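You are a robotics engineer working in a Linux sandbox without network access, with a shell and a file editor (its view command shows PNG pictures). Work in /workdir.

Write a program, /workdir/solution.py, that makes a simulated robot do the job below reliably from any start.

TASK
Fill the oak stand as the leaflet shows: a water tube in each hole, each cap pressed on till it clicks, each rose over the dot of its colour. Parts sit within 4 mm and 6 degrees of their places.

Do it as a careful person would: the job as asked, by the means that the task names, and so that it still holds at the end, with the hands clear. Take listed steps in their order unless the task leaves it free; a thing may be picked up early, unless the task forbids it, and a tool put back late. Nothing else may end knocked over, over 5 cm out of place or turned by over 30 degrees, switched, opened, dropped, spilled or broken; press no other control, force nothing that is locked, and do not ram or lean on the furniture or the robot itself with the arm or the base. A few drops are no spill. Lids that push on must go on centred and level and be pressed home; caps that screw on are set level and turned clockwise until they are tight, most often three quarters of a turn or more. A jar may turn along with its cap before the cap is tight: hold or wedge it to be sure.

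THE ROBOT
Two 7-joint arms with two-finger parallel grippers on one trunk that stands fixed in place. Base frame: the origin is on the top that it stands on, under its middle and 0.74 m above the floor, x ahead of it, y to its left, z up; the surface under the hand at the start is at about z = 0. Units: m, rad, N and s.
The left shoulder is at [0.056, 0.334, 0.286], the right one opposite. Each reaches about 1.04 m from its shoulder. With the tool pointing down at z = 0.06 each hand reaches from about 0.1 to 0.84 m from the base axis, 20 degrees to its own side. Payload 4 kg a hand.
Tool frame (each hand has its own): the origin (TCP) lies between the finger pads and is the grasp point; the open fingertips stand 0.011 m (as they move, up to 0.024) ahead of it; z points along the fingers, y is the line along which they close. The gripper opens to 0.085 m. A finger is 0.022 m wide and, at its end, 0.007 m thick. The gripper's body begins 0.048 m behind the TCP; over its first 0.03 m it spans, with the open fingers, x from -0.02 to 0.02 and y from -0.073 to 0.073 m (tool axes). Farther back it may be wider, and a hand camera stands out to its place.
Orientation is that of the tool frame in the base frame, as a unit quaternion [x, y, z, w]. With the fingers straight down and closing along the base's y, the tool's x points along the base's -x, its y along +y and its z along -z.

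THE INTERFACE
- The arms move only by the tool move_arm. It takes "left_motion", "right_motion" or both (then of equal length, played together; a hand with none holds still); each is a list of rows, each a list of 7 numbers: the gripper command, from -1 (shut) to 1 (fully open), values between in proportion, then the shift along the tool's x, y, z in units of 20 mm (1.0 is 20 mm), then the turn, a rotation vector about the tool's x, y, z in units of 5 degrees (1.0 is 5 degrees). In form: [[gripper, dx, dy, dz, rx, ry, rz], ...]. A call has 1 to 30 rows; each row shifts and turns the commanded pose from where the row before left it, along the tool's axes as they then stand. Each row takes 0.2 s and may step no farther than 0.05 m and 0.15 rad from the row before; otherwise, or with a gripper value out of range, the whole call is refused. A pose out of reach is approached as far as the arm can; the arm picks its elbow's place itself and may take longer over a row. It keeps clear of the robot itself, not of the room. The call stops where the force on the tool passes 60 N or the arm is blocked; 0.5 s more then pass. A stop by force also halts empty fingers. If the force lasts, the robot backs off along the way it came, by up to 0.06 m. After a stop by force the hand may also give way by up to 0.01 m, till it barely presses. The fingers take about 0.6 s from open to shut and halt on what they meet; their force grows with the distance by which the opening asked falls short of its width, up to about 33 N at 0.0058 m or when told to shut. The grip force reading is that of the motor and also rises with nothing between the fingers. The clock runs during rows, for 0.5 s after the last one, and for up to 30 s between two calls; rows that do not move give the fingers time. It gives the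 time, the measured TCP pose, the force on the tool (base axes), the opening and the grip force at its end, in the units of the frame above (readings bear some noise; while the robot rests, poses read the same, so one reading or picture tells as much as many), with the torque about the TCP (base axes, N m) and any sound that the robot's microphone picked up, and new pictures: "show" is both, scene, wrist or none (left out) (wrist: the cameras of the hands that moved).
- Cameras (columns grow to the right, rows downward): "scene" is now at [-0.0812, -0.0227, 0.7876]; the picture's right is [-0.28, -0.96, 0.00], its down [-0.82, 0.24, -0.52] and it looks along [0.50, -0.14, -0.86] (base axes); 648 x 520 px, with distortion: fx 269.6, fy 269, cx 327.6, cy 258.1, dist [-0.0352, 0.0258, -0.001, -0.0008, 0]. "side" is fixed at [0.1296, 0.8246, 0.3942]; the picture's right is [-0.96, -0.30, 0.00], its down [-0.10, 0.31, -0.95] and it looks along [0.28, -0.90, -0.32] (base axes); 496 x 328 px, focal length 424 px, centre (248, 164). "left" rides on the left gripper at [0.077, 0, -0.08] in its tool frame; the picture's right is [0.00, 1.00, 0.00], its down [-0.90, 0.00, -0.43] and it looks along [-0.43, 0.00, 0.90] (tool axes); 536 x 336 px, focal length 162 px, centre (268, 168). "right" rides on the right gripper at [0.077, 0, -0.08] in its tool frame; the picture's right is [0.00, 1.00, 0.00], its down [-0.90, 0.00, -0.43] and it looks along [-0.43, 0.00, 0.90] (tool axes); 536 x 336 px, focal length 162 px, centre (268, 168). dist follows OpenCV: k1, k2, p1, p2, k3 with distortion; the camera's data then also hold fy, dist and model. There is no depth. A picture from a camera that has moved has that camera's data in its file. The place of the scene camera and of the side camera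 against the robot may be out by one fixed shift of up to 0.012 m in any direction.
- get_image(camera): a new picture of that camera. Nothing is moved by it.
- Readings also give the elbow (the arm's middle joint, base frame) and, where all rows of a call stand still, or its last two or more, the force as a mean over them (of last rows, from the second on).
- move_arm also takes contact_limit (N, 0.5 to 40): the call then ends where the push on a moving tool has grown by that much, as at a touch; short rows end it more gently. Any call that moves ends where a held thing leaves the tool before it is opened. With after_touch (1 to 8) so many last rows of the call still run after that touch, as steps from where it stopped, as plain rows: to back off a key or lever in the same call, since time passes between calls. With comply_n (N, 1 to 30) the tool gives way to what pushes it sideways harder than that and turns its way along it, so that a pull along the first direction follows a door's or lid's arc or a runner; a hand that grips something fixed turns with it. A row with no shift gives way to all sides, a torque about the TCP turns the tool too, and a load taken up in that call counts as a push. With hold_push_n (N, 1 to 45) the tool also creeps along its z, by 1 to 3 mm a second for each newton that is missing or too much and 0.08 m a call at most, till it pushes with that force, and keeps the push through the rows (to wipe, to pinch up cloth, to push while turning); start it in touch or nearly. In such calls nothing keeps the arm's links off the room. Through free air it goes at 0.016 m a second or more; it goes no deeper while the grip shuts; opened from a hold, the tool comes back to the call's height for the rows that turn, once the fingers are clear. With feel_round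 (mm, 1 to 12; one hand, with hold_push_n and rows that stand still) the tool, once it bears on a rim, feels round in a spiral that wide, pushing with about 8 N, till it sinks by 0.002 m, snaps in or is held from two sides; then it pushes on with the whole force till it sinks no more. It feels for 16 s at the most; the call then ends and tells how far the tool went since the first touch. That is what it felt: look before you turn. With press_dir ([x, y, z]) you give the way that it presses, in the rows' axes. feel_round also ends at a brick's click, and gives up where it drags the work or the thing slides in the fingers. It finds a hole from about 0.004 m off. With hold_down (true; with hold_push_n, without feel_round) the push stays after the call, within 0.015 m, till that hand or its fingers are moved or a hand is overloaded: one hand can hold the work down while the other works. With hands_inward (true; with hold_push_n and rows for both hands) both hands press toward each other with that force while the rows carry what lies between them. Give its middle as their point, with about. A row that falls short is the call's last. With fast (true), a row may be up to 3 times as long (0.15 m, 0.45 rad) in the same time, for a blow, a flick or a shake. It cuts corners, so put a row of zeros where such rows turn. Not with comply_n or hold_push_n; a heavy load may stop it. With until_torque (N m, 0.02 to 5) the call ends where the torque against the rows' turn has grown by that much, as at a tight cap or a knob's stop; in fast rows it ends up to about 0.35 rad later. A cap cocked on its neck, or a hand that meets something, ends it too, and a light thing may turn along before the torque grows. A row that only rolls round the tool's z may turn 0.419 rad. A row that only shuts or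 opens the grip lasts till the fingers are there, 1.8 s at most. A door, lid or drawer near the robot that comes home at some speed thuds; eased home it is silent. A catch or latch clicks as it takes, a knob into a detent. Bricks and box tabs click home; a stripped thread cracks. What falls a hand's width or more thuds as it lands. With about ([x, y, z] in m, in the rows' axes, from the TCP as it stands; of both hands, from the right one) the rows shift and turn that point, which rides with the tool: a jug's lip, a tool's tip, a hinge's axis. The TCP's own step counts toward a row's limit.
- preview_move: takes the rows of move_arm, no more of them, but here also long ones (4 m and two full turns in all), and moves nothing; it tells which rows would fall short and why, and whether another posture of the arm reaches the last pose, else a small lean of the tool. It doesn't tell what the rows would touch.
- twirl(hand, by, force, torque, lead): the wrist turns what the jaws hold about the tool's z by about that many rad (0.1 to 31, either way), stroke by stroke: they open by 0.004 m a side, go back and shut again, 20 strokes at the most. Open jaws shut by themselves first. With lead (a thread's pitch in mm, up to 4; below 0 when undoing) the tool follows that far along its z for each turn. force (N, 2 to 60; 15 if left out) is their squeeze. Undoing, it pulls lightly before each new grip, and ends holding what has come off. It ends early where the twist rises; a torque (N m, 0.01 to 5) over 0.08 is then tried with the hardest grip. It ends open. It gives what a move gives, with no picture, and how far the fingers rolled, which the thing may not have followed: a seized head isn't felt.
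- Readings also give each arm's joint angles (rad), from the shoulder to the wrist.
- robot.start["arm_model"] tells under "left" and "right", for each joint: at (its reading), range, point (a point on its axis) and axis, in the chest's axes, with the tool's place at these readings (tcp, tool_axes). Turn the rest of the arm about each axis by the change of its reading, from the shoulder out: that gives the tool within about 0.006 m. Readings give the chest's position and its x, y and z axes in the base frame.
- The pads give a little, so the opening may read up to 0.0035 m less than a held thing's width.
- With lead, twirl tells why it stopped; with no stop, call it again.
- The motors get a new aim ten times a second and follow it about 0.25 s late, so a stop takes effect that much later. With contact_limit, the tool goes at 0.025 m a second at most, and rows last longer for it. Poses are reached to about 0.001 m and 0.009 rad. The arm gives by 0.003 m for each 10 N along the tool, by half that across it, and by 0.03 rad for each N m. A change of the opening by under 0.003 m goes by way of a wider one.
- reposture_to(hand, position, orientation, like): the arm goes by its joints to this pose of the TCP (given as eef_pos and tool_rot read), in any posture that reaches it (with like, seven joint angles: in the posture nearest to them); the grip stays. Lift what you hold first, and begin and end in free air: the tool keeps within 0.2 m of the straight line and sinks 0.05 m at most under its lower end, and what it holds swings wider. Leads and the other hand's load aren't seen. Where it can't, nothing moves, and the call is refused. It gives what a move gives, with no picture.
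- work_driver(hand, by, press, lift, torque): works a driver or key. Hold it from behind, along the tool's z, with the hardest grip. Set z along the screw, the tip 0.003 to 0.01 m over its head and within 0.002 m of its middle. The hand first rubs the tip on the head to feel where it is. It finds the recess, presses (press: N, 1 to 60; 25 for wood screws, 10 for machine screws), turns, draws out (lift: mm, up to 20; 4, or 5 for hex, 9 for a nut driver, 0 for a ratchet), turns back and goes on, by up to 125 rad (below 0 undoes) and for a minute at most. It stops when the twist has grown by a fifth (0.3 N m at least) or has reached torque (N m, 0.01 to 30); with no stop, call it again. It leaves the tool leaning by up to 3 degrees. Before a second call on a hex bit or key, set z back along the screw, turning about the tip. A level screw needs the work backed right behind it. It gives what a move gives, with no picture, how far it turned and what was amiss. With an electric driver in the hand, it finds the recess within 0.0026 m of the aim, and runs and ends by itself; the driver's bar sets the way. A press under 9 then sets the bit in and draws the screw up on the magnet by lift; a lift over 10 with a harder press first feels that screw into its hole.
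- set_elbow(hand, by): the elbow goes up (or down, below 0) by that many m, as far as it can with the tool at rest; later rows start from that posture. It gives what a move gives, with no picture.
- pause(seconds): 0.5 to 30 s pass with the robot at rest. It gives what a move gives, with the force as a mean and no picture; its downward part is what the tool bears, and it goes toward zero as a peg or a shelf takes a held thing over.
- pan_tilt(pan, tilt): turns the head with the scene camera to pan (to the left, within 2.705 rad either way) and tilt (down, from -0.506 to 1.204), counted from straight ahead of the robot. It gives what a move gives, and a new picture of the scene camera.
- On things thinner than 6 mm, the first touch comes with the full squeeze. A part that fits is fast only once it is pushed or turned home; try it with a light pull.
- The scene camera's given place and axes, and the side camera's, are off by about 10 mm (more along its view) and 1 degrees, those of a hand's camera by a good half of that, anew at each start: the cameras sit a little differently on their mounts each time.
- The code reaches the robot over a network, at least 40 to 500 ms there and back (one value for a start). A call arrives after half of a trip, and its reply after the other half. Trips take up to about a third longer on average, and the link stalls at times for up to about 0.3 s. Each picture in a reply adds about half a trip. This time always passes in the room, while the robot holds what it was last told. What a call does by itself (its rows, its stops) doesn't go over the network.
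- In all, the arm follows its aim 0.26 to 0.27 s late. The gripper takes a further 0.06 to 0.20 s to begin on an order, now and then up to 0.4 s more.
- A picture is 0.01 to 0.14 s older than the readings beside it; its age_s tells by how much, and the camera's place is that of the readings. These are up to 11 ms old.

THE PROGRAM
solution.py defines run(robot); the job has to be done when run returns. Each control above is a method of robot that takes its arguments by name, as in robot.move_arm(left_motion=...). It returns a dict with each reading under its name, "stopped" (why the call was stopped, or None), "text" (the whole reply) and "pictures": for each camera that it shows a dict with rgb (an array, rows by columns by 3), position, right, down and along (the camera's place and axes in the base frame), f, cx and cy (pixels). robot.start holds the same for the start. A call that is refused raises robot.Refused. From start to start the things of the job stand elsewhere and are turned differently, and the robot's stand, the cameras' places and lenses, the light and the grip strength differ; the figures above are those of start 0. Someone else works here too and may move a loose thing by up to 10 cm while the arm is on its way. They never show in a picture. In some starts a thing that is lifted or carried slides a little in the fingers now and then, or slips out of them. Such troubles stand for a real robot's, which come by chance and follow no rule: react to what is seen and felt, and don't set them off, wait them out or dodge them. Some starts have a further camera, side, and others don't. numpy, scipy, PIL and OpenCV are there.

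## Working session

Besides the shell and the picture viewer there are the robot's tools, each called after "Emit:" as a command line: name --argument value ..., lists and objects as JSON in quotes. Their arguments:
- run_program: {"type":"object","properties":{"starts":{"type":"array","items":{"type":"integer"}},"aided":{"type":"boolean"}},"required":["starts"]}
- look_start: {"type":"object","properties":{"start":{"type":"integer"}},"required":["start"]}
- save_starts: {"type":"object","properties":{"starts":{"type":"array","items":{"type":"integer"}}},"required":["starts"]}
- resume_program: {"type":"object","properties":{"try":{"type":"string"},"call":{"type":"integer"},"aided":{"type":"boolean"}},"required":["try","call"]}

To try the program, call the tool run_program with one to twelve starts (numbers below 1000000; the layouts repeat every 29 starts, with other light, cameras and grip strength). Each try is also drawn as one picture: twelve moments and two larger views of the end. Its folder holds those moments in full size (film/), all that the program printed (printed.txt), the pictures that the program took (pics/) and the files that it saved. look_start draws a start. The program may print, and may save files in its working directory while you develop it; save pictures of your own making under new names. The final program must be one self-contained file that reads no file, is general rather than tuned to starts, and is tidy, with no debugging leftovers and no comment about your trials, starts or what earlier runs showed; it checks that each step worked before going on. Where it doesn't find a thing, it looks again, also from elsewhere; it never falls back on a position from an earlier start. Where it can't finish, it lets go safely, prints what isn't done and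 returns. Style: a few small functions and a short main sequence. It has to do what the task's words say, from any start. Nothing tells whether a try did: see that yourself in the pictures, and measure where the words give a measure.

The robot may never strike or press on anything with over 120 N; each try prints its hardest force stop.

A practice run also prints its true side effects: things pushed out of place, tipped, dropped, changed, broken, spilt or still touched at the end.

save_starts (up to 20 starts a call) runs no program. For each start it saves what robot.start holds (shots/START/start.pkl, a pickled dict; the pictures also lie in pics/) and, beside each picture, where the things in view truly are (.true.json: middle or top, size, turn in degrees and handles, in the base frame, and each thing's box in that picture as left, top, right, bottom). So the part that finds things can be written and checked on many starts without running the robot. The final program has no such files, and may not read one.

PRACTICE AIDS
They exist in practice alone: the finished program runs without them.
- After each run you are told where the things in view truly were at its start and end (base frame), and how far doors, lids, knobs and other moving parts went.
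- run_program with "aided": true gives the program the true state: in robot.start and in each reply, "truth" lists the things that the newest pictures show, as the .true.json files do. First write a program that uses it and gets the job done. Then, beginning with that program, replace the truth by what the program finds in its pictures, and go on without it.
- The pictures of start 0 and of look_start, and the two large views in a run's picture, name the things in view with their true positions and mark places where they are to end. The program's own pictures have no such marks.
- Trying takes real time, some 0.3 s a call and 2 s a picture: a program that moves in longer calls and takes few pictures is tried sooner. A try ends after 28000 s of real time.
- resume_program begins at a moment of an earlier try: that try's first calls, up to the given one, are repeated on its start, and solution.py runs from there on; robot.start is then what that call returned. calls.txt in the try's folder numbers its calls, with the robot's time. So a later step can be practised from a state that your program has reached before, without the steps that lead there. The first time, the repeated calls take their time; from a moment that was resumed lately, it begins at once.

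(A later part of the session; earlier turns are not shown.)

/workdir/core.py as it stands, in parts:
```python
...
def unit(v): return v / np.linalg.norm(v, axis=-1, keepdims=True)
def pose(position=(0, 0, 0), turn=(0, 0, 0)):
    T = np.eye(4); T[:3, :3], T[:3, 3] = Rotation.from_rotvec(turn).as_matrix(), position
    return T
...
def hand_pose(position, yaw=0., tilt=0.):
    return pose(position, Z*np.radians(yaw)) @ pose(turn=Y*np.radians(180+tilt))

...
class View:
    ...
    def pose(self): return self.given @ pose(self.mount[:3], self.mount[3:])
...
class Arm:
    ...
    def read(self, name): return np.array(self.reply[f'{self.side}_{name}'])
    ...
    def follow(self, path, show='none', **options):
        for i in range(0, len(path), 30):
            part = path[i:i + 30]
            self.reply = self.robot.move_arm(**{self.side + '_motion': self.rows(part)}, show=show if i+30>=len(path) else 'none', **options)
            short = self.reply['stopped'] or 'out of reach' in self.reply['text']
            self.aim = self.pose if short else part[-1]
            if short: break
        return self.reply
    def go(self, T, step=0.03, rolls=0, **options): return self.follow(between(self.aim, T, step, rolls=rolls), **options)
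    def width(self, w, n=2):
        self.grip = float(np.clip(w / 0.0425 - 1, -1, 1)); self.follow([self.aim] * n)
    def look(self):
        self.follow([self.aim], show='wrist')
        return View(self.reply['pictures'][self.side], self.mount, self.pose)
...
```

View /workdir/v/a.png

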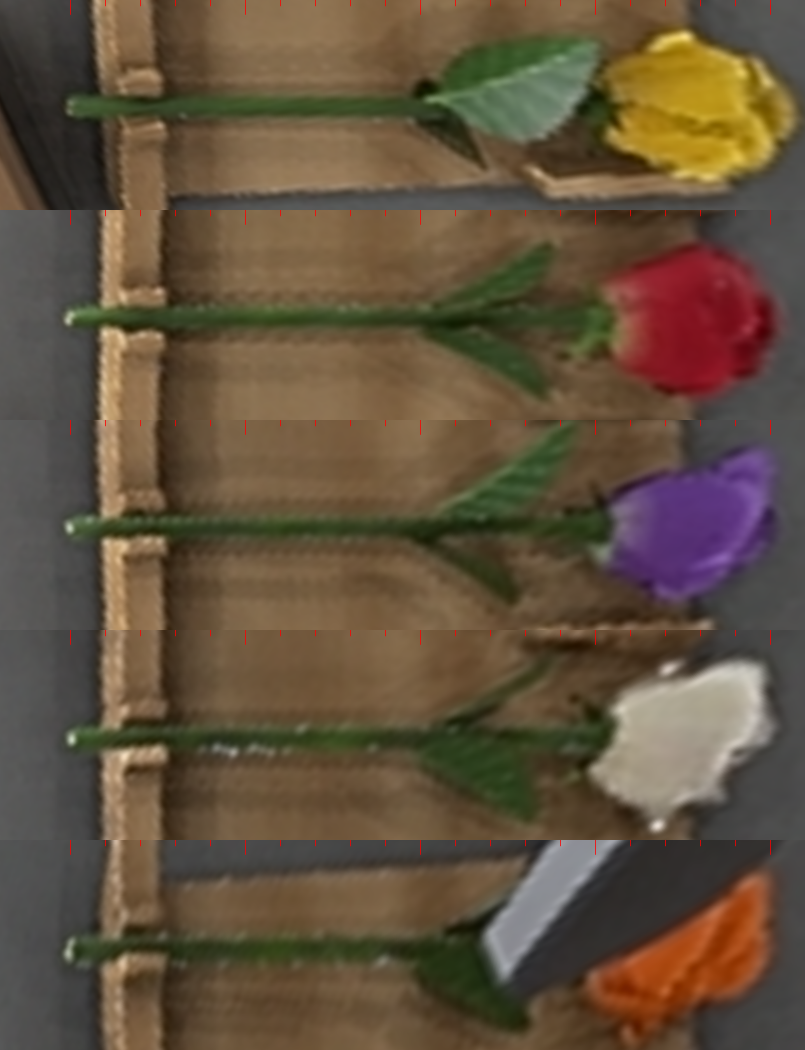

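```bash
cd /workdir && ls && cat core.py && cat fit.py && cat dev.py && cat load.py && cat truth.py && cat e6.py && cat tile.py
```

```text
base.py
body.py
core.py
dev.py
e1.py
e2.py
e3.py
e4.py
e5.py
e6.py
e7.py
e8.py
fit.py
load.py
mont.py
pics
runs
shots
solution.py
start0
tile.py
truth.py
up.py
v
import cv2
import numpy as np
from scipy import ndimage
from scipy.optimize import least_squares, linear_sum_assignment
from scipy.spatial.transform import Rotation

X, Y, Z = np.eye(3)
STAND = np.array([0.06, 0.36, 0.052]); PITCH=0.072

def unit(v): return v / np.linalg.norm(v, axis=-1, keepdims=True)
def pose(position=(0, 0, 0), turn=(0, 0, 0)):
    T = np.eye(4); T[:3, :3], T[:3, 3] = Rotation.from_rotvec(turn).as_matrix(), position
    return T
def frame(position, x, y, z):
    T = np.eye(4); T[:3] = np.column_stack([x, y, z, position]); return T
def turn_of(T): return Rotation.from_matrix(T[:3, :3]).as_rotvec()
def put(T, points): return np.asarray(points) @ T[:3, :3].T + T[:3, 3]
inv=np.linalg.inv
def hand_pose(position, yaw=0., tilt=0.):
    return pose(position, Z*np.radians(yaw)) @ pose(turn=Y*np.radians(180+tilt))

EYE = frame([0.077, 0, -0.08], Y, unit(np.array([-0.9025, 0, -0.4307])), unit(np.array([-0.4307, 0, 0.9025])))
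class View:
    def __init__(self, picture, mount=None, hand=None):
        self.given = frame(picture['position'], picture['right'], picture['down'], picture['along'])
        self.given[:3,:3]=Rotation.from_matrix(self.given[:3,:3]).as_matrix()
        if hand is not None: self.given = hand @ EYE
        self.hand = hand
        self.mount = np.zeros(6) if mount is None else mount
        self.f, self.centre = picture['f'], np.array([picture['cx'], picture['cy']]) - 0.5
        rgb = picture['rgb'].astype(np.float32)
        flat = rgb[::4, ::4].reshape(-1, 3)
        grey = flat[(flat.min(1) > 50) & (flat.max(1) < 220) & (np.ptp(flat, axis=1) < 0.22 * flat.max(1))]
        tint = np.median(grey / grey.mean(1, keepdims=True), axis=0)
        self.rgb = rgb / tint
        r, g, b = self.rgb.transpose(2, 0, 1)
        self.light, self.green, self.wood = (r + g + b) / 3, g - (r + b) / 2, r - b
    @property
    def pose(self): return self.given @ pose(self.mount[:3], self.mount[3:])
    def project(self, points):
        p = put(inv(self.pose), points)
        return p[..., :2] / np.maximum(p[..., 2:], 1e-4) * self.f + self.centre
    def sample(self, channel, uv, order=1):
        return ndimage.map_coordinates(channel, np.moveaxis(uv[..., ::-1], -1, 0), order=order, cval=np.nan)

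def ground(z, step, x=(-0.05, 0.75), y=(-0.65, 0.65)):
    gx, gy = np.meshgrid(np.arange(*x, step), np.arange(*y, step), indexing='ij')
    return np.dstack([gx, gy, np.full_like(gx, z)])

def spot_stand(view):
    step=0.002
    grid = ground(STAND[2], step)
    uv = view.project(grid)
    light = np.log(view.sample(view.light, uv) + 10)
    wood = view.sample(view.wood/(view.light+10), uv)
    r = np.hypot(*np.mgrid[-12:13, -12:13]) * step
    disc, ring = r < 0.007, (r > 0.014) & (r < 0.022)
    blur=lambda im,k: cv2.filter2D(np.nan_to_num(im), -1, k / k.sum())
    hole = np.clip(blur(light, ring) - blur(light, disc), 0, 0.8) * (blur((wood > 0.1).astype(float), ring) > 0.9)
    hole = cv2.dilate(hole, np.ones((3, 3)))+0.3*hole
    best = (0,)
    for yaw in np.radians(np.arange(-45, 46, 1)):
        total = sum(np.roll(hole, np.rint(k * PITCH / step * np.array([-np.sin(yaw), np.cos(yaw)])).astype(int), (0, 1)) for k in range(-2, 3))
        i = np.unravel_index(total.argmax(), total.shape)
        if total[i] > best[0]: best = (total[i], grid[i][0], grid[i][1], yaw)
    return best

def sweep(A, B, rolls=0):
    """Poses from A to B"""
    swing = Rotation.align_vectors([B[:3, 2]], [A[:3, 2]])[0].as_rotvec()
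    roll = turn_of(inv(pose(turn=swing) @ A) @ B)[2] + 2 * np.pi * rolls
    return swing, roll

def between(A, B, step=0.03, turn=0.13, rolls=0):
    swing, roll = sweep(A, B, rolls)
    n = int(np.ceil(max(np.linalg.norm(B[:3, 3] - A[:3, 3]) / step, np.hypot(np.linalg.norm(swing), roll) / turn, 1)))
    out = []
    for s in np.arange(1, n + 1) / n:
        T = pose(turn=swing * s) @ A @ pose(turn=Z * roll * s)
        T[:3, 3] = A[:3, 3] + (B[:3, 3] - A[:3, 3]) * s
        out.append(T)
    return out

class Arm:
    def __init__(self, robot, side):
        self.robot, self.side, self.reply, self.grip = robot, side, robot.start, 1.
        self.aim = self.pose
        self.mount = np.zeros(6)
    def read(self, name): return np.array(self.reply[f'{self.side}_{name}'])
    @property
    def pose(self): return pose(self.read('eef_pos'), Rotation.from_quat(self.read('tool_rot')).as_rotvec())
    def rows(self, path):
        steps = [inv(A) @ B for A, B in zip([self.aim] + path, path)]
        return [[self.grip, *(S[:3, 3] / 0.02).tolist(), *(np.degrees(turn_of(S)) / 5).tolist()] for S in steps]
    def preview(self, path):
        return self.robot.preview_move(**{self.side + '_motion': self.rows(path)})['text']
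    def follow(self, path, show='none', **options):
        for i in range(0, len(path), 30):
            part = path[i:i + 30]
            self.reply = self.robot.move_arm(**{self.side + '_motion': self.rows(part)}, show=show if i+30>=len(path) else 'none', **options)
            short = self.reply['stopped'] or 'out of reach' in self.reply['text']
            self.aim = self.pose if short else part[-1]
            if short: break
        return self.reply
    def go(self, T, step=0.03, rolls=0, **options): return self.follow(between(self.aim, T, step, rolls=rolls), **options)
    def width(self, w, n=2):
        self.grip = float(np.clip(w / 0.0425 - 1, -1, 1)); self.follow([self.aim] * n)
    def look(self):
        self.follow([self.aim], show='wrist')
        return View(self.reply['pictures'][self.side], self.mount, self.pose)
    def err(self):
        return np.round((self.pose[:3,3]-self.aim[:3,3])*1000,1), np.round(np.degrees(turn_of(self.pose@inv(self.aim))),2)
from core import *
from itertools import product
def box(size): return np.array(list(product((-.5,.5),repeat=3)))*size
def outline(view, points, spacing):
    """Points along the projected outline of a convex body: 3D points, pixels and outward normals."""
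    uv = view.project(points)
    order = cv2.convexHull(uv.astype(np.float32), returnPoints=False)[:, 0]
    order = np.append(order, order[0])
    side = np.diff(uv[order], axis=0)
    run = np.append(0, np.cumsum(np.linalg.norm(side, axis=1)))
    at = np.linspace(0, run[-1], int(np.clip(run[-1] / spacing, 24, 600)), endpoint=False) + 1e-3
    k = np.searchsorted(run, at) - 1
    share = ((at - run[k]) / (run[k + 1] - run[k]))[:, None]
    mix = np.zeros((len(at), len(points)))
    mix[np.arange(len(at)), order[k]] = 1 - share[:, 0]; mix[np.arange(len(at)), order[k+1]] = share[:, 0]
    return mix, unit(side[k][:, ::-1] * [1, -1])
def edges(view, channel, uv, normal, reach, least):
    """Where the channel falls most steeply along each normal."""
    t = np.arange(-reach - 1.5, reach + 1.51, 0.25)
    along = normal[:, ::-1] * [1, -1]
    profile = np.mean([view.sample(channel, (uv + s * along)[:, None] + t[:, None] * normal[:, None]) for s in (-1, 0, 1)], axis=0)
    fall = np.nan_to_num(profile[:, :-8] - profile[:, 8:]); t=t[4:-4]
    k = (fall * (1 - 0.3 * (t / reach) ** 2))[:, 2:-2].argmax(1) + 2
    peak = fall[np.arange(len(k)), k]
    weight = np.clip(fall - 0.5 * peak[:, None], 0, None) * (abs(t - t[k][:, None]) <= 2) + 1e-9
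    shift = weight @ t / weight.sum(1)
    good = (peak > least) & (abs(shift) < reach) & np.isfinite(profile).all(1)
    return uv + shift[:, None] * normal, good
def lathe(profile, n=32):
    a = np.arange(n) * 2 * np.pi / n
    return np.vstack([np.column_stack([r * np.cos(a), r * np.sin(a), np.full(n, z)]) for r, z in profile])
def toolpose(r,cam): return pose(r[cam+'_eef_pos'],Rotation.from_quat(r[cam+'_tool_rot']).as_rotvec())

def fit(shape, start, views, slack, channel='green', reaches=(8, 4, 2, 2), least=6, mount=None, keep=None):
    """Pose of a convex shape whose outline best follows the edges in the views."""
    slack = np.array(slack, float)
    if mount is not None:
        slack = np.append(slack, [0.007] * 3 + [0.012] * 3)
    first = np.append(np.zeros(6), [] if mount is None else mount)
    free = slack > 0
    def placed(x):
        change = first.copy(); change[free] = x
        if mount is not None: mount[:] = change[6:]
        return start @ pose(change[:3], change[3:6])
    def misses(x):
        T = placed(x)
        return np.concatenate([((v.project(put(T, p)) - e) * n).sum(1) for v, p, n, e in seen] + [x / slack[free] * 0.5])
    x = first[free]
    for reach in reaches:
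        T, seen, count = placed(x), [], 0
        for view in views:
            if put(inv(view.pose) @ T, shape)[:, 2].min() < 0.01: continue
            mix, normal = outline(view, put(T, shape), 1.5)
            points = mix @ shape
            uv = view.project(put(T, points))
            edge, good = edges(view, getattr(view, channel), uv, normal, reach, least)
            shown = np.isfinite(view.sample(view.light, uv)) & (True if keep is None else keep(points))
            good &= shown; count += shown.sum()
            seen.append((view, points[good], normal[good], edge[good]))
        x = least_squares(misses, x, loss='cauchy', f_scale=reach / 5, x_scale=slack[free], max_nfev=12).x
    r=misses(x)[:-free.sum()]
    fit.last=(seen,r)
    return placed(x), np.sum(abs(r) < 1) / max(count, 30)


class Logged:
    def __init__(self, robot):
        self.robot, self.start, self.Refused, self.log = robot, robot.start, robot.Refused, []
        self.keep('start', {}, robot.start)
    def keep(self, name, args, reply):
        r = dict(reply)
        r['pictures'] = {c: {k: v for k, v in p.items() if k != 'rgb'} for c, p in reply.get('pictures', {}).items()}
        self.log.append((name, args, r))
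    def __getattr__(self, name):
        def call(**args):
            reply = getattr(self.robot, name)(**args)
            self.keep(name, args, reply)
            return reply
        return call

_run = run
def run(robot):
    import pickle
    global LOG
    LOG = logged = Logged(robot)
    try:
        _run(logged)
    finally:
        pickle.dump(logged.log, open('log.pkl', 'wb'))
import pickle,cv2,numpy as np,os,glob
def load(run):
    L=pickle.load(open(f'/workdir/runs/{run}/log.pkl','rb'))
    for cam in ('left','right','scene','side'):
        files=sorted(glob.glob(f'/workdir/runs/{run}/pics/*_{cam}.png'),key=lambda f:int(os.path.basename(f).split('_')[0]))
        ps=[r['pictures'][cam] for n,a,r in L if cam in r['pictures']]
        if len(ps)!=len(files): print('mismatch',cam,len(ps),len(files))
        for p,f in zip(ps,files): p['file']=f
    return L
def pic(L,i,cam):
    p=dict(L[i][2]['pictures'][cam]); p['rgb']=cv2.imread(p['file'])[...,::-1].copy(); return p
import json,pickle,numpy as np
def things(s):
    out=[]
    for n in ['scene','right','left','side']:
        try: d=json.load(open(f'/workdir/shots/{s}/pics/000_{n}.true.json'))
        except FileNotFoundError: continue
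        for t in d['things']:
            if not any(t['name']==o['name'] and t['centre']==o['centre'] for o in out): out.append(t)
    return out
if __name__=='__main__':
  for s in range(29):
    T=things(s)
    print(s,'caps',[tuple(t['centre'][:3]) for t in T if 'cap' in t['name']])
    print('   tubes',np.round(np.mean([t['centre'] for t in T if 'tube' in t['name']],0),3),[t['yaw'] for t in T if 'tube' in t['name']][0],'rest',[(t['centre'],t['yaw']) for t in T if 'rest' in t['name']], set(t['name'] for t in T)-{'water tube','single rose','pierced cap','stem rest'})
from fit import *
from load import *
from truth import things
np.set_printoptions(precision=2,suppress=True,linewidth=170)
STAND[2]=0.052
def calib(L,cam,top=True,Hfree=0):
    _,cx,cy,yaw=spot_stand(View(pic(L,0,'scene')))
    mount=np.zeros(6)
    V=[View(pic(L,i,cam),mount,toolpose(r,cam)) for i,(n,a,r) in enumerate(L) if cam in r['pictures'] and n=='move_arm']
    b=max(b for b in (spot_stand(v) for v in V) if np.hypot(b[1]-cx,b[2]-cy)<0.036)
    T,sc=fit(box(STAND)-Z*STAND[2]/2,pose([b[1],b[2],STAND[2]],Z*b[3]),V,[.02,.02,Hfree,0,0,.1],'wood',(12,8,5,3,2,2),12,mount,(lambda p:p[:,2]>-1e-4) if top else None)
    return V,T,sc,mount
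if __name__=='__main__':
  for run in ['005_start0','005_start8','005_start6','005_start20']:
    L=load(run);s=int(run.split('start')[1])
    for cam in ('left','right'):
      for top,Hf in((True,0.01),(True,0),(False,0)):
        V,T,sc,m=calib(L,cam,top,Hf)
        E={'cap':[],'tube':[]}
        if not Hf:
         for t in things(s):
            c=np.array(t['centre'])
            if 'cap' in t['name']:
                c[2]=0.0065
                P,q=fit(lathe([(0.012,-.0065),(0.012,.0055),(0.011,0.0065)]),pose(c),V,[.01,.01,.01,0,0,0],reaches=(4,2,2),least=4)
                if q>0.4: E['cap'].append([*(P[:3,3]-c)*1000,np.median(fit.last[1])])
            if 'tube' in t['name'] and cam=='left':
                P,q=fit(lathe([(0.0085,-.015),(0.0085,.04)]),pose(c),V,[.01,.01,.01,0,0,0],reaches=(4,2,2),keep=lambda p:p[:,2]>-0.01)
                E['tube'].append([*(P[:3,3]-c)*1000,np.median(fit.last[1])])
        print(run[4:],cam[0],top,m[:3]*1000,np.degrees(m[3:]),T[:3,3]*1000,round(sc,2),*[(k,len(e),np.mean(e,0)) for k,e in E.items() if e])
import sys,cv2,numpy as np
out=sys.argv[1]; s=float(sys.argv[2]); cols=int(sys.argv[3]); ims=[]
for p in sys.argv[4:]:
    crop=None
    if '@' in p: p,c=p.split('@'); crop=list(map(int,c.split(',')))
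    im=cv2.imread(p)
    if crop: im=im[crop[1]:crop[3],crop[0]:crop[2]]
    im=cv2.resize(im,None,fx=s,fy=s,interpolation=cv2.INTER_CUBIC if s>=1 else cv2.INTER_AREA)
    cv2.putText(im,p.split('/')[-1][:-4],(3,14),0,0.5,(0,0,255),1); ims.append(im)
H=max(i.shape[0] for i in ims);W=max(i.shape[1] for i in ims)
ims=[cv2.copyMakeBorder(i,0,H-i.shape[0],0,W-i.shape[1],0) for i in ims]
while len(ims)%cols: ims.append(ims[0]*0)
cv2.imwrite(out,np.vstack([np.hstack(ims[i:i+cols]) for i in range(0,len(ims),cols)]))
```

```bash
cd /workdir && cat body.py; ls runs 2>/dev/null; ls -d */ ; ls shots/0 shots/0/pics
```

```text
def run(robot):
    a=Arm(robot,'left'); b=Arm(robot,'right'); out=open('out.txt','w')
    def say(*t): print(*t,file=out,flush=True)
    def rep(tag):
        r=a.reply; extra=[l[:90] for l in r['text'].split('\n') if not l.startswith(('left_','right_','chest','head','time','pictures','left joints','stopped in'))]
        say(tag,np.round(a.pose[:3,3]*1000,1),'F',r['left_force'],'op',r['left_opening'],r['left_grip_force'],bool(r['stopped']),extra,len(robot.log))
    def truth(name,near):
        t=robot.get_image(camera='scene')['truth']; t=min((x for x in t if name in x['name']),key=lambda x:np.linalg.norm(np.array(x['centre'][:2])-near[:2])); say('  truth',t['centre'],t['tilt'],t['foot_top_z'])
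    def fine(T):
        a.go(T)
        for i in range(3):
            a.follow([a.aim])
            if np.linalg.norm((a.pose-T)[:2,3])<0.0005: break
            a.aim=a.pose; a.go(T)
    b.go(hand_pose([0.33,-0.4,0.3],-30))
    holes=[np.array([0.215,-0.08+k*0.072,0]) for k in (2,1,0,-1,-2)]
    tubes=[(0.225,0.193),(0.282,0.218),(0.228,0.248),(0.285,0.274),(0.23,0.304)]
    for h,t,off,tl in zip(holes,tubes,[(0,0),(0,0),(0.002,0),(0,0.003),(0.004,0)],(0,0,20,20,20)):
        a.width(0.04)
        H=lambda p: hand_pose(p,0,tl)@pose(-Z*0.012)
        a.go(H([*t,0.17])); a.go(H([*t,0.076]),0.015); a.width(0,4); rep('gripped')
        a.go(H([*t,0.16]),0.015); a.look()
        p=h+[*off,0]
        a.go(H(p+Z*0.16)); fine(H(p+Z*0.13)); a.look()
        a.go(H(p+Z*0.07),0.005,contact_limit=8); rep(f'tube {off}')
        a.width(0.04,3); a.go(H(p+Z*0.17),0.015); truth('tube',h)
    caps=[(0.354,0.212,0,0),(0.438,0.048,0,0),(0.268,-0.052,0,0),(0.165,0.078,0,0)]
    for h,c,off in zip(holes,caps,[(0,0),(0.001,0),(0.002,0),(0,0.003)]):
        yw=60 if c[0]==0.354 else 180 if c[0]==0.268 else 0
        a.width(0.04)
        if yw==180: a.go(hand_pose([*c[:2],0.17],90))
        a.go(hand_pose([*c[:2],0.17],yw)); a.go(hand_pose([*c[:2],0.06],yw),0.02); a.look(); a.go(hand_pose([*c[:2],0.026],yw),0.01,contact_limit=10); rep('down'); a.width(0,4); rep('gripped')
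        a.go(hand_pose([*c[:2],0.15],yw),0.02); a.look()
        p=h+[*off,0]
        a.go(hand_pose(p+Z*0.15,yw/2)); fine(hand_pose(p+Z*0.125)); a.look()
        for lim in (3,10,20):
            a.go(hand_pose(p+Z*0.1),0.002,contact_limit=lim); rep(f'cap {off} {lim}')
            if 'click' in a.reply['text']: break
        a.width(0.04,3); a.go(hand_pose(p+Z*0.17),0.015); truth('cap',h); a.look()
003_start8
004_start0
005_start0
005_start20
005_start6
005_start8
006_start0
007_start0
pics/
runs/
shots/
start0/
v/
shots/0:
pics
start.pkl

shots/0/pics:
000_left.json
000_left.png
000_left.true.json
000_right.json
000_right.png
000_right.true.json
000_scene.json
000_scene.png
000_scene.true.json
000_side.json
000_side.png
000_side.true.json
```

View /workdir/start0/pics/000_scene.png

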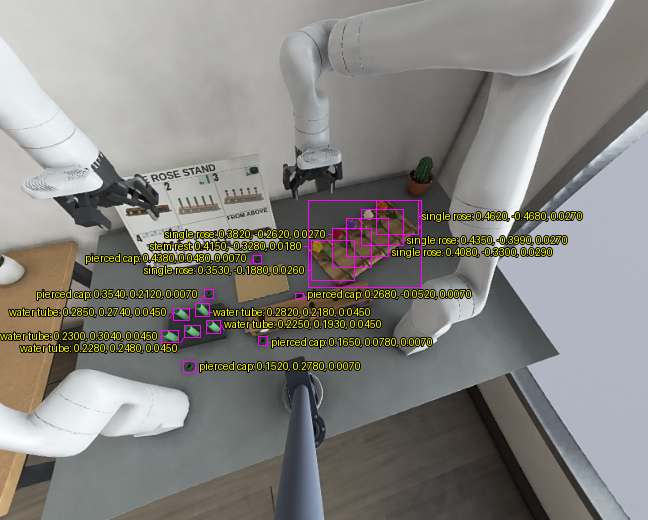

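```bash
cd /workdir && cat shots/0/pics/000_scene.true.json | head -c 5000; echo; cat runs/007_start0/out.txt; ls runs/007_start0 runs/007_start0/film; tail -5 runs/007_start0/calls.txt
```

```text
{"time_s": 0.0, "things": [{"name": "water tube", "centre": [0.23, 0.304, 0.045], "size": [0.017, 0.017, 0.08], "yaw": -92.0, "tilt": 0, "foot_top_z": [0.005, 0.085], "box": [161, 330, 178, 342]}, {"name": "single rose", "centre": [0.435, -0.399, 0.027], "size": [0.052, 0.035, 0.191], "yaw": -69.0, "tilt": 93, "foot_top_z": [0.004, 0.051], "box": [361, 209, 403, 245]}, {"name": "water tube", "centre": [0.228, 0.248, 0.045], "size": [0.017, 0.017, 0.08], "yaw": -92.0, "tilt": 0, "foot_top_z": [0.005, 0.085], "box": [184, 325, 200, 337]}, {"name": "single rose", "centre": [0.353, -0.188, 0.026], "size": [0.063, 0.036, 0.19], "yaw": -62.0, "tilt": 94, "foot_top_z": [-0.013, 0.066], "box": [311, 240, 354, 280]}, {"name": "water tube", "centre": [0.225, 0.193, 0.045], "size": [0.017, 0.017, 0.08], "yaw": -92.0, "tilt": 0, "foot_top_z": [0.005, 0.085], "box": [206, 320, 220, 333]}, {"name": "single rose", "centre": [0.462, -0.468, 0.027], "size": [0.051, 0.037, 0.191], "yaw": -67.0, "tilt": 94, "foot_top_z": [-0.001, 0.055], "box": [376, 200, 418, 234]}, {"name": "water tube", "centre": [0.285, 0.274, 0.045], "size": [0.017, 0.017, 0.08], "yaw": -92.0, "tilt": 0, "foot_top_z": [0.005, 0.085], "box": [173, 308, 189, 320]}, {"name": "single rose", "centre": [0.382, -0.262, 0.027], "size": [0.048, 0.034, 0.191], "yaw": -70.0, "tilt": 94, "foot_top_z": [0.0, 0.054], "box": [332, 228, 371, 267]}, {"name": "water tube", "centre": [0.282, 0.218, 0.045], "size": [0.017, 0.017, 0.08], "yaw": -92.0, "tilt": 0, "foot_top_z": [0.005, 0.085], "box": [195, 303, 209, 316]}, {"name": "single rose",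 "centre": [0.408, -0.33, 0.029], "size": [0.057, 0.04, 0.191], "yaw": -65.0, "tilt": 93, "foot_top_z": [-0.004, 0.063], "box": [346, 218, 388, 256]}, {"name": "pierced cap", "centre": [0.165, 0.078, 0.007], "size": [0.024, 0.024, 0.013], "yaw": 11.0, "tilt": 0, "foot_top_z": [0.0, 0.013], "box": [258, 336, 267, 345]}, {"name": "pierced cap", "centre": [0.438, 0.048, 0.007], "size": [0.024, 0.024, 0.013], "yaw": 144.0, "tilt": 0, "foot_top_z": [0.0, 0.013], "box": [253, 255, 261, 263]}, {"name": "pierced cap", "centre": [0.354, 0.212, 0.007], "size": [0.024, 0.024, 0.013], "yaw": 131.0, "tilt": 0, "foot_top_z": [0.0, 0.013], "box": [204, 289, 213, 298]}, {"name": "pierced cap", "centre": [0.152, 0.278, 0.007], "size": [0.024, 0.024, 0.013], "yaw": 107.0, "tilt": 0, "foot_top_z": [0.0, 0.013], "box": [183, 361, 195, 372]}, {"name": "pierced cap", "centre": [0.268, -0.052, 0.007], "size": [0.024, 0.024, 0.013], "yaw": 12.0, "tilt": 0, "foot_top_z": [0.0, 0.013], "box": [295, 293, 303, 298]}, {"name": "stem rest", "centre": [0.415, -0.328, 0.018], "size": [0.376, 0.175, 0.035], "yaw": -69.0, "tilt": 0, "foot_top_z": [0.0, 0.035], "box": [308, 200, 421, 287]}]}
gripped [224.3 192.9  88.2] F [0.1, -0.1, 0.6] op 0.0168 33.1 False [] 6
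tube (0, 0) [214.4  63.3  95.1] F [0.1, 0.8, 1.4] op 0.0168 33.2 True [] 18
  truth [0.215, 0.063, 0.052] 0 [0.012, 0.092]
gripped [281.6 218.5  88.3] F [0.4, 0.4, 0.4] op 0.0171 33.0 False [] 25
tube (0, 0) [214.8  -8.6  95.3] F [0.3, 0.5, 0.6] op 0.0171 32.8 True [] 34
  truth [0.215, -0.009, 0.052] 0 [0.012, 0.092]
gripped [232.  247.5  86. ] F [0.3, 0.1, 0.9] op 0.0169 32.9 False [] 41
tube (0.002, 0) [220.9 -80.1 132.6] F [-0.6, -0.1, 1.1] op 0.0169 33.3 True [] 50
  truth [0.216, -0.009, 0.052] 0 [0.012, 0.092]
gripped [289.4 274.5  86.9] F [-0.4, 0.4, 1.0] op 0.0165 32.6 False [] 57
tube (0, 0.003) [ 219.7 -150.3   93.8] F [0.0, -0.5, 2.2] op 0.0165 33.4 True [] 69
  truth [0.215, -0.151, 0.052] 0 [0.012, 0.092]
gripped [235.9 304.5  89.6] F [-0.1, 0.6, -0.6] op 0.0168 33.2 False [] 76
tube (0.004, 0) [ 221.9 -225.4  142.2] F [-0.5, -1.0, 0.6] op 0.0173 32.8 True [] 88
  truth [0.215, -0.151, 0.052] 0 [0.012, 0.092]
down [352.4 212.   27.2] F [-1.1, -0.4, -0.5] op 0.0401 0.1 False [] 96
gripped [352.3 212.6  26.7] F [-0.2, 0.7, 0.1] op 0.0224 32.6 False [] 97
cap (0, 0) 3 [214.8  63.8 108. ] F [0.0, -0.1, 0.0] op 0.0224 32.6 True ['heard: snap'] 104
cap (0, 0) 10 [214.9  63.5 107.8] F [0.4, 0.0, 2.2] op 0.0224 32.6 True [] 105
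cap (0, 0) 20 [214.6  62.7 108. ] F [-0.4, -0.6, 1.3] op 0.0224 32.8 True [] 106
  truth [0.214, 0.064, 0.09] 0 [0.083, 0.096]
down [438.1  48.9  24.3] F [0.0, -0.2, 0.1] op 0.0404 0.1 False [] 115
gripped [438.3  49.   24.6] F [0.7, 0.0, 0.1] op 0.0234 32.6 False [] 116
cap (0.001, 0) 3 [216.2  -9.2 115.4] F [-0.9, 0.4, 1.9] op 0.0234 33.2 True [] 128
cap (0.001, 0) 10 [216.7  -9.2 105.7] F [0.5, 0.4, 3.0] op 0.0223 32.6 True [] 129
cap (0.001, 0) 20 [216.8  -8.6 105. ] F [1.5, 0.2, 11.2] op 0.0223 33.0 False [] 130
  truth [0.213, -0.008, 0.091] 0 [0.084, 0.097]
down [267.1 -50.6  26.6] F [-0.2, 0.1, 0.4] op 0.0403 0.1 False [] 140
gripped [267.2 -50.4  26.4] F [0.2, -0.1, 0.4] op 0.023 33.4 False [] 141
cap (0.002, 0) 3 [216.7 -80.1 100.9] F [-0.5, -0.2, 0.5] op 0.023 32.7 False [] 150
cap (0.002, 0) 10 [216.7 -80.1 100.8] F [0.2, 0.3, 0.6] op 0.023 32.4 False [] 151
cap (0.002, 0) 20 [216.7 -80.1 100.8] F [-0.1, 0.3, -0.6] op 0.023 32.5 False [] 152
  truth [0.202, -0.081, 0.063] 90 [0.047, 0.079]
down [165.4  77.5  26.5] F [0.4, 0.0, -0.7] op 0.0398 0.0 False [] 161
gripped [165.3  77.5  26.5] F [0.3, 0.5, -0.9] op 0.0232 32.9 False [] 162
cap (0, 0.003) 3 [ 215.  -149.6  117.9] F [-0.1, 0.1, 0.9] op 0.0232 32.0 True [] 173
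cap (0, 0.003) 10 [ 215.2 -150.2  117.4] F [0.8, -0.2, 1.9] op 0.0232 32.9 True [] 174
cap (0, 0.003) 20 [ 215.3 -151.7  113.6] F [1.1, -0.2, 0.3] op 0.0218 32.3 True [] 175
  truth [0.214, -0.151, 0.091] 0 [0.084, 0.097]
runs/007_start0:
calls.txt
film
film.png
log.pkl
out.txt
pics
printed.txt
solution.py

runs/007_start0/film:
00_0s.png
01_18s.png
02_42s.png
03_59s.png
04_82s.png
05_103s.png
06_129s.png
07_148s.png
08_184s.png
09_209s.png
10_249s.png
11_270s.png
174 265.3 s move_arm
175 266.8 s move_arm
176 268.3 s move_arm
177 268.5 s get_image
178 269.4 s move_arm
```

```bash
cd /workdir && ls v | head -80; ls runs/004_start0/pics | head -50
```

```text
a.png
b.png
c.png
d.png
m0.png
m1.png
m2.png
000_left.json
000_left.png
000_right.json
000_right.png
000_scene.json
000_scene.png
000_side.json
000_side.png
002_right.json
002_right.png
004_left.json
004_left.png
007_left.json
007_left.png
010_left.json
010_left.png
013_left.json
013_left.png
018_left.json
018_left.png
021_left.json
021_left.png
025_right.json
025_right.png
027_right.json
027_right.png
```

```bash
cd /workdir && cat > body.py <<'EOF'
def run(robot):
    a=Arm(robot,'left'); b=Arm(robot,'right'); out=open('out.txt','w')
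    def say(*t): print(*t,file=out,flush=True)
    def rep(tag,a=a):
        r=a.reply; extra=[l[:90] for l in r['text'].split('\n') if not l.startswith(('left_','right_','chest','head','time','pictures','left joints','right joints','stopped in'))]
        say(tag,np.round(a.pose[:3,3]*1000,1),'F',a.read('force'),'op',a.read('opening'),a.read('grip_force'),bool(r['stopped']),extra,len(robot.log))
    def truth(name,near):
        t=robot.get_image(camera='scene')['truth']; t=min((x for x in t if name in x['name']),key=lambda x:np.linalg.norm(np.array(x['centre'][:2])-near[:2])); say('  truth',t['centre'],t['tilt'],t['foot_top_z'])
    a.width(0.0)
    for y,off in ((-0.008,0.0),(-0.152,0.0),(0.064,0)):
        p=np.array([0.215,y,0])
        a.go(hand_pose(p+Z*0.17)); a.go(hand_pose(p+Z*0.128),0.01); a.look()
        for lim in (3,6,10,15,25,35):
            a.go(hand_pose(p+Z*0.105),0.002,contact_limit=lim); rep(f'press {lim}')
            if 'heard' in a.reply['text']: break
        a.follow([a.aim]*2); rep('rest')
        a.go(hand_pose(p+Z*0.17),0.015); truth('cap',p)
    a.go(hand_pose([0.3,0.25,0.25]))
    # rose
    tip=np.array([0.2666,-0.228,0.0327]); d=unit(np.array([0.90,0.43,-0.07]))
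    yaw=np.degrees(np.arctan2(d[1],d[0]))
    g=tip+d*0.075
    b.width(0.03)
    H=lambda p: hand_pose(p,yaw,0)@pose(-Z*0.012)
    b.go(H(g+Z*0.15)); b.look(); b.go(H(g+Z*0.04),0.015); b.look(); b.go(H(g),0.005,contact_limit=10); rep('down',b)
    b.width(0,4); rep('gripped',b); b.look()
    b.go(H(g+Z*0.2),0.015); b.look(); rep('up',b); truth('rose',g)
    robot.get_image(camera='side')
EOF
cat core.py body.py dev.py > solution.py
```

```text
(no output)
```

Emit:
resume_program --try "007_start0" --call 178 --aided true

```text
start 0: the program ran to its end; ended at 329 s after 40 calls; force stops 0; side effects: tube rose1 broken; tube rose1 is still touched; picture: runs/008_start0/film.png
truly, at the start (base frame, m): water tube middle [0.23, 0.304, 0.045], turned -92.0 degrees; single rose middle [0.435, -0.399, 0.027], turned -69.0 degrees; water tube middle [0.228, 0.248, 0.045], turned -92.0 degrees; single rose middle [0.353, -0.188, 0.026], turned -62.0 degrees; water tube middle [0.225, 0.193, 0.045], turned -92.0 degrees; single rose middle [0.462, -0.468, 0.027], turned -67.0 degrees; water tube middle [0.285, 0.274, 0.045], turned -92.0 degrees; single rose middle [0.382, -0.262, 0.027], turned -70.0 degrees; water tube middle [0.282, 0.218, 0.045], turned -92.0 degrees; single rose middle [0.408, -0.33, 0.029], turned -65.0 degrees; pierced cap middle [0.165, 0.078, 0.007], turned 11.0 degrees; pierced cap middle [0.438, 0.048, 0.007], turned 144.0 degrees; pierced cap middle [0.354, 0.212, 0.007], turned 131.0 degrees; pierced cap middle [0.152, 0.278, 0.007], turned 107.0 degrees; pierced cap middle [0.268, -0.052, 0.007], turned 12.0 degrees; stem rest middle [0.415, -0.328, 0.018], turned -69.0 degrees
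truly, at the end (base frame, m): water tube middle [0.124, -0.149, 0.008], turned 98.0 degrees; single rose middle [0.435, -0.399, 0.027], turned -69.0 degrees; water tube middle [0.087, -0.071, 0.008], turned -86.0 degrees; single rose middle [0.352, -0.188, 0.227], turned -62.0 degrees; water tube middle [0.215, 0.064, 0.052], turned -90.0 degrees; single rose middle [0.462, -0.468, 0.027], turned -67.0 degrees; water tube middle [0.214, -0.151, 0.052], turned -86.0 degrees; single rose middle [0.382, -0.262, 0.027], turned -70.0 degrees; water tube middle [0.214, -0.008, 0.052], turned -87.0 degrees; single rose middle [0.408, -0.33, 0.029], turned -65.0 degrees; pierced cap middle [0.214, -0.151, 0.09], turned 19.0 degrees; pierced cap middle [0.214, -0.008, 0.09], turned 158.0 degrees; pierced cap middle [0.215, 0.064, 0.09], turned 68.0 degrees; pierced cap middle [0.152, 0.278, 0.007], turned 107.0 degrees; pierced cap middle [0.202, -0.081, 0.063], turned -93.0 degrees; tube block middle [0.256, 0.247, 0.015], turned -92.0 degrees
```

```bash
cd /workdir && cat runs/008_start0/out.txt; cat runs/008_start0/printed.txt; ls runs/008_start0/pics | tail -30
```

```text
press 3 [216.   -7.6 120.4] F [-0.4  0.3 -0.6] op 0.0002 24.0 True ['heard: snap'] 6
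rest [216.   -7.7 120.5] F [ 0.  -0.5 -0.1] op 0.0002 24.0 False [] 7
  truth [0.214, -0.008, 0.09] 0 [0.083, 0.096]
press 3 [ 214.6 -152.4  120.1] F [-0.4 -0.2  0.5] op 0.0002 23.0 True ['heard: snap'] 13
rest [ 214.6 -152.4  120.1] F [-0.4  0.  -0.2] op 0.0002 24.1 False [] 14
  truth [0.214, -0.151, 0.09] 0 [0.083, 0.096]
press 3 [213.8  63.7 120. ] F [0.7 0.  1. ] op 0.0002 23.5 True [] 20
press 6 [214.2  64.  120. ] F [-0.6  1.   1.2] op 0.0002 23.4 True [] 21
press 10 [213.9  63.6 120.1] F [ 0.1 -0.2 -0.2] op 0.0002 24.4 True [] 22
press 15 [213.8  63.6 120. ] F [-0.1 -1.3  2.2] op 0.0002 22.6 True [] 23
press 25 [213.9  62.5 119.7] F [-0.1 -1.   1.9] op 0.0002 23.4 True [] 24
press 35 [215.   60.6 119.8] F [0.5 0.  4.5] op 0.0002 23.2 True [] 25
rest [215.   60.6 119.8] F [0.2 0.1 4.7] op 0.0002 22.9 False [] 26
  truth [0.215, 0.064, 0.09] 0 [0.083, 0.096]
down [ 333.3 -195.2   39.3] F [0.5 0.3 0.3] op 0.0296 0.0 False [] 35
gripped [ 333.8 -195.4   39.6] F [ 0.9 -0.1  0.1] op 0.0038 28.4 False [] 36
up [ 333.5 -195.8  239.7] F [ 0.4 -0.2  0.4] op 0.0035 27.9 False [] 39
  truth [0.352, -0.188, 0.227] 94 [0.187, 0.266]
212_left.json
212_left.png
217_left.json
217_left.png
221_scene.json
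221_scene.png
224_left.json
224_left.png
228_scene.json
228_scene.png
231_left.json
231_left.png
241_scene.json
241_scene.png
245_right.json
245_right.png
247_right.json
247_right.png
250_right.json
250_right.png
253_right.json
253_right.png
254_scene.json
254_scene.png
255_side.json
255_side.png
```

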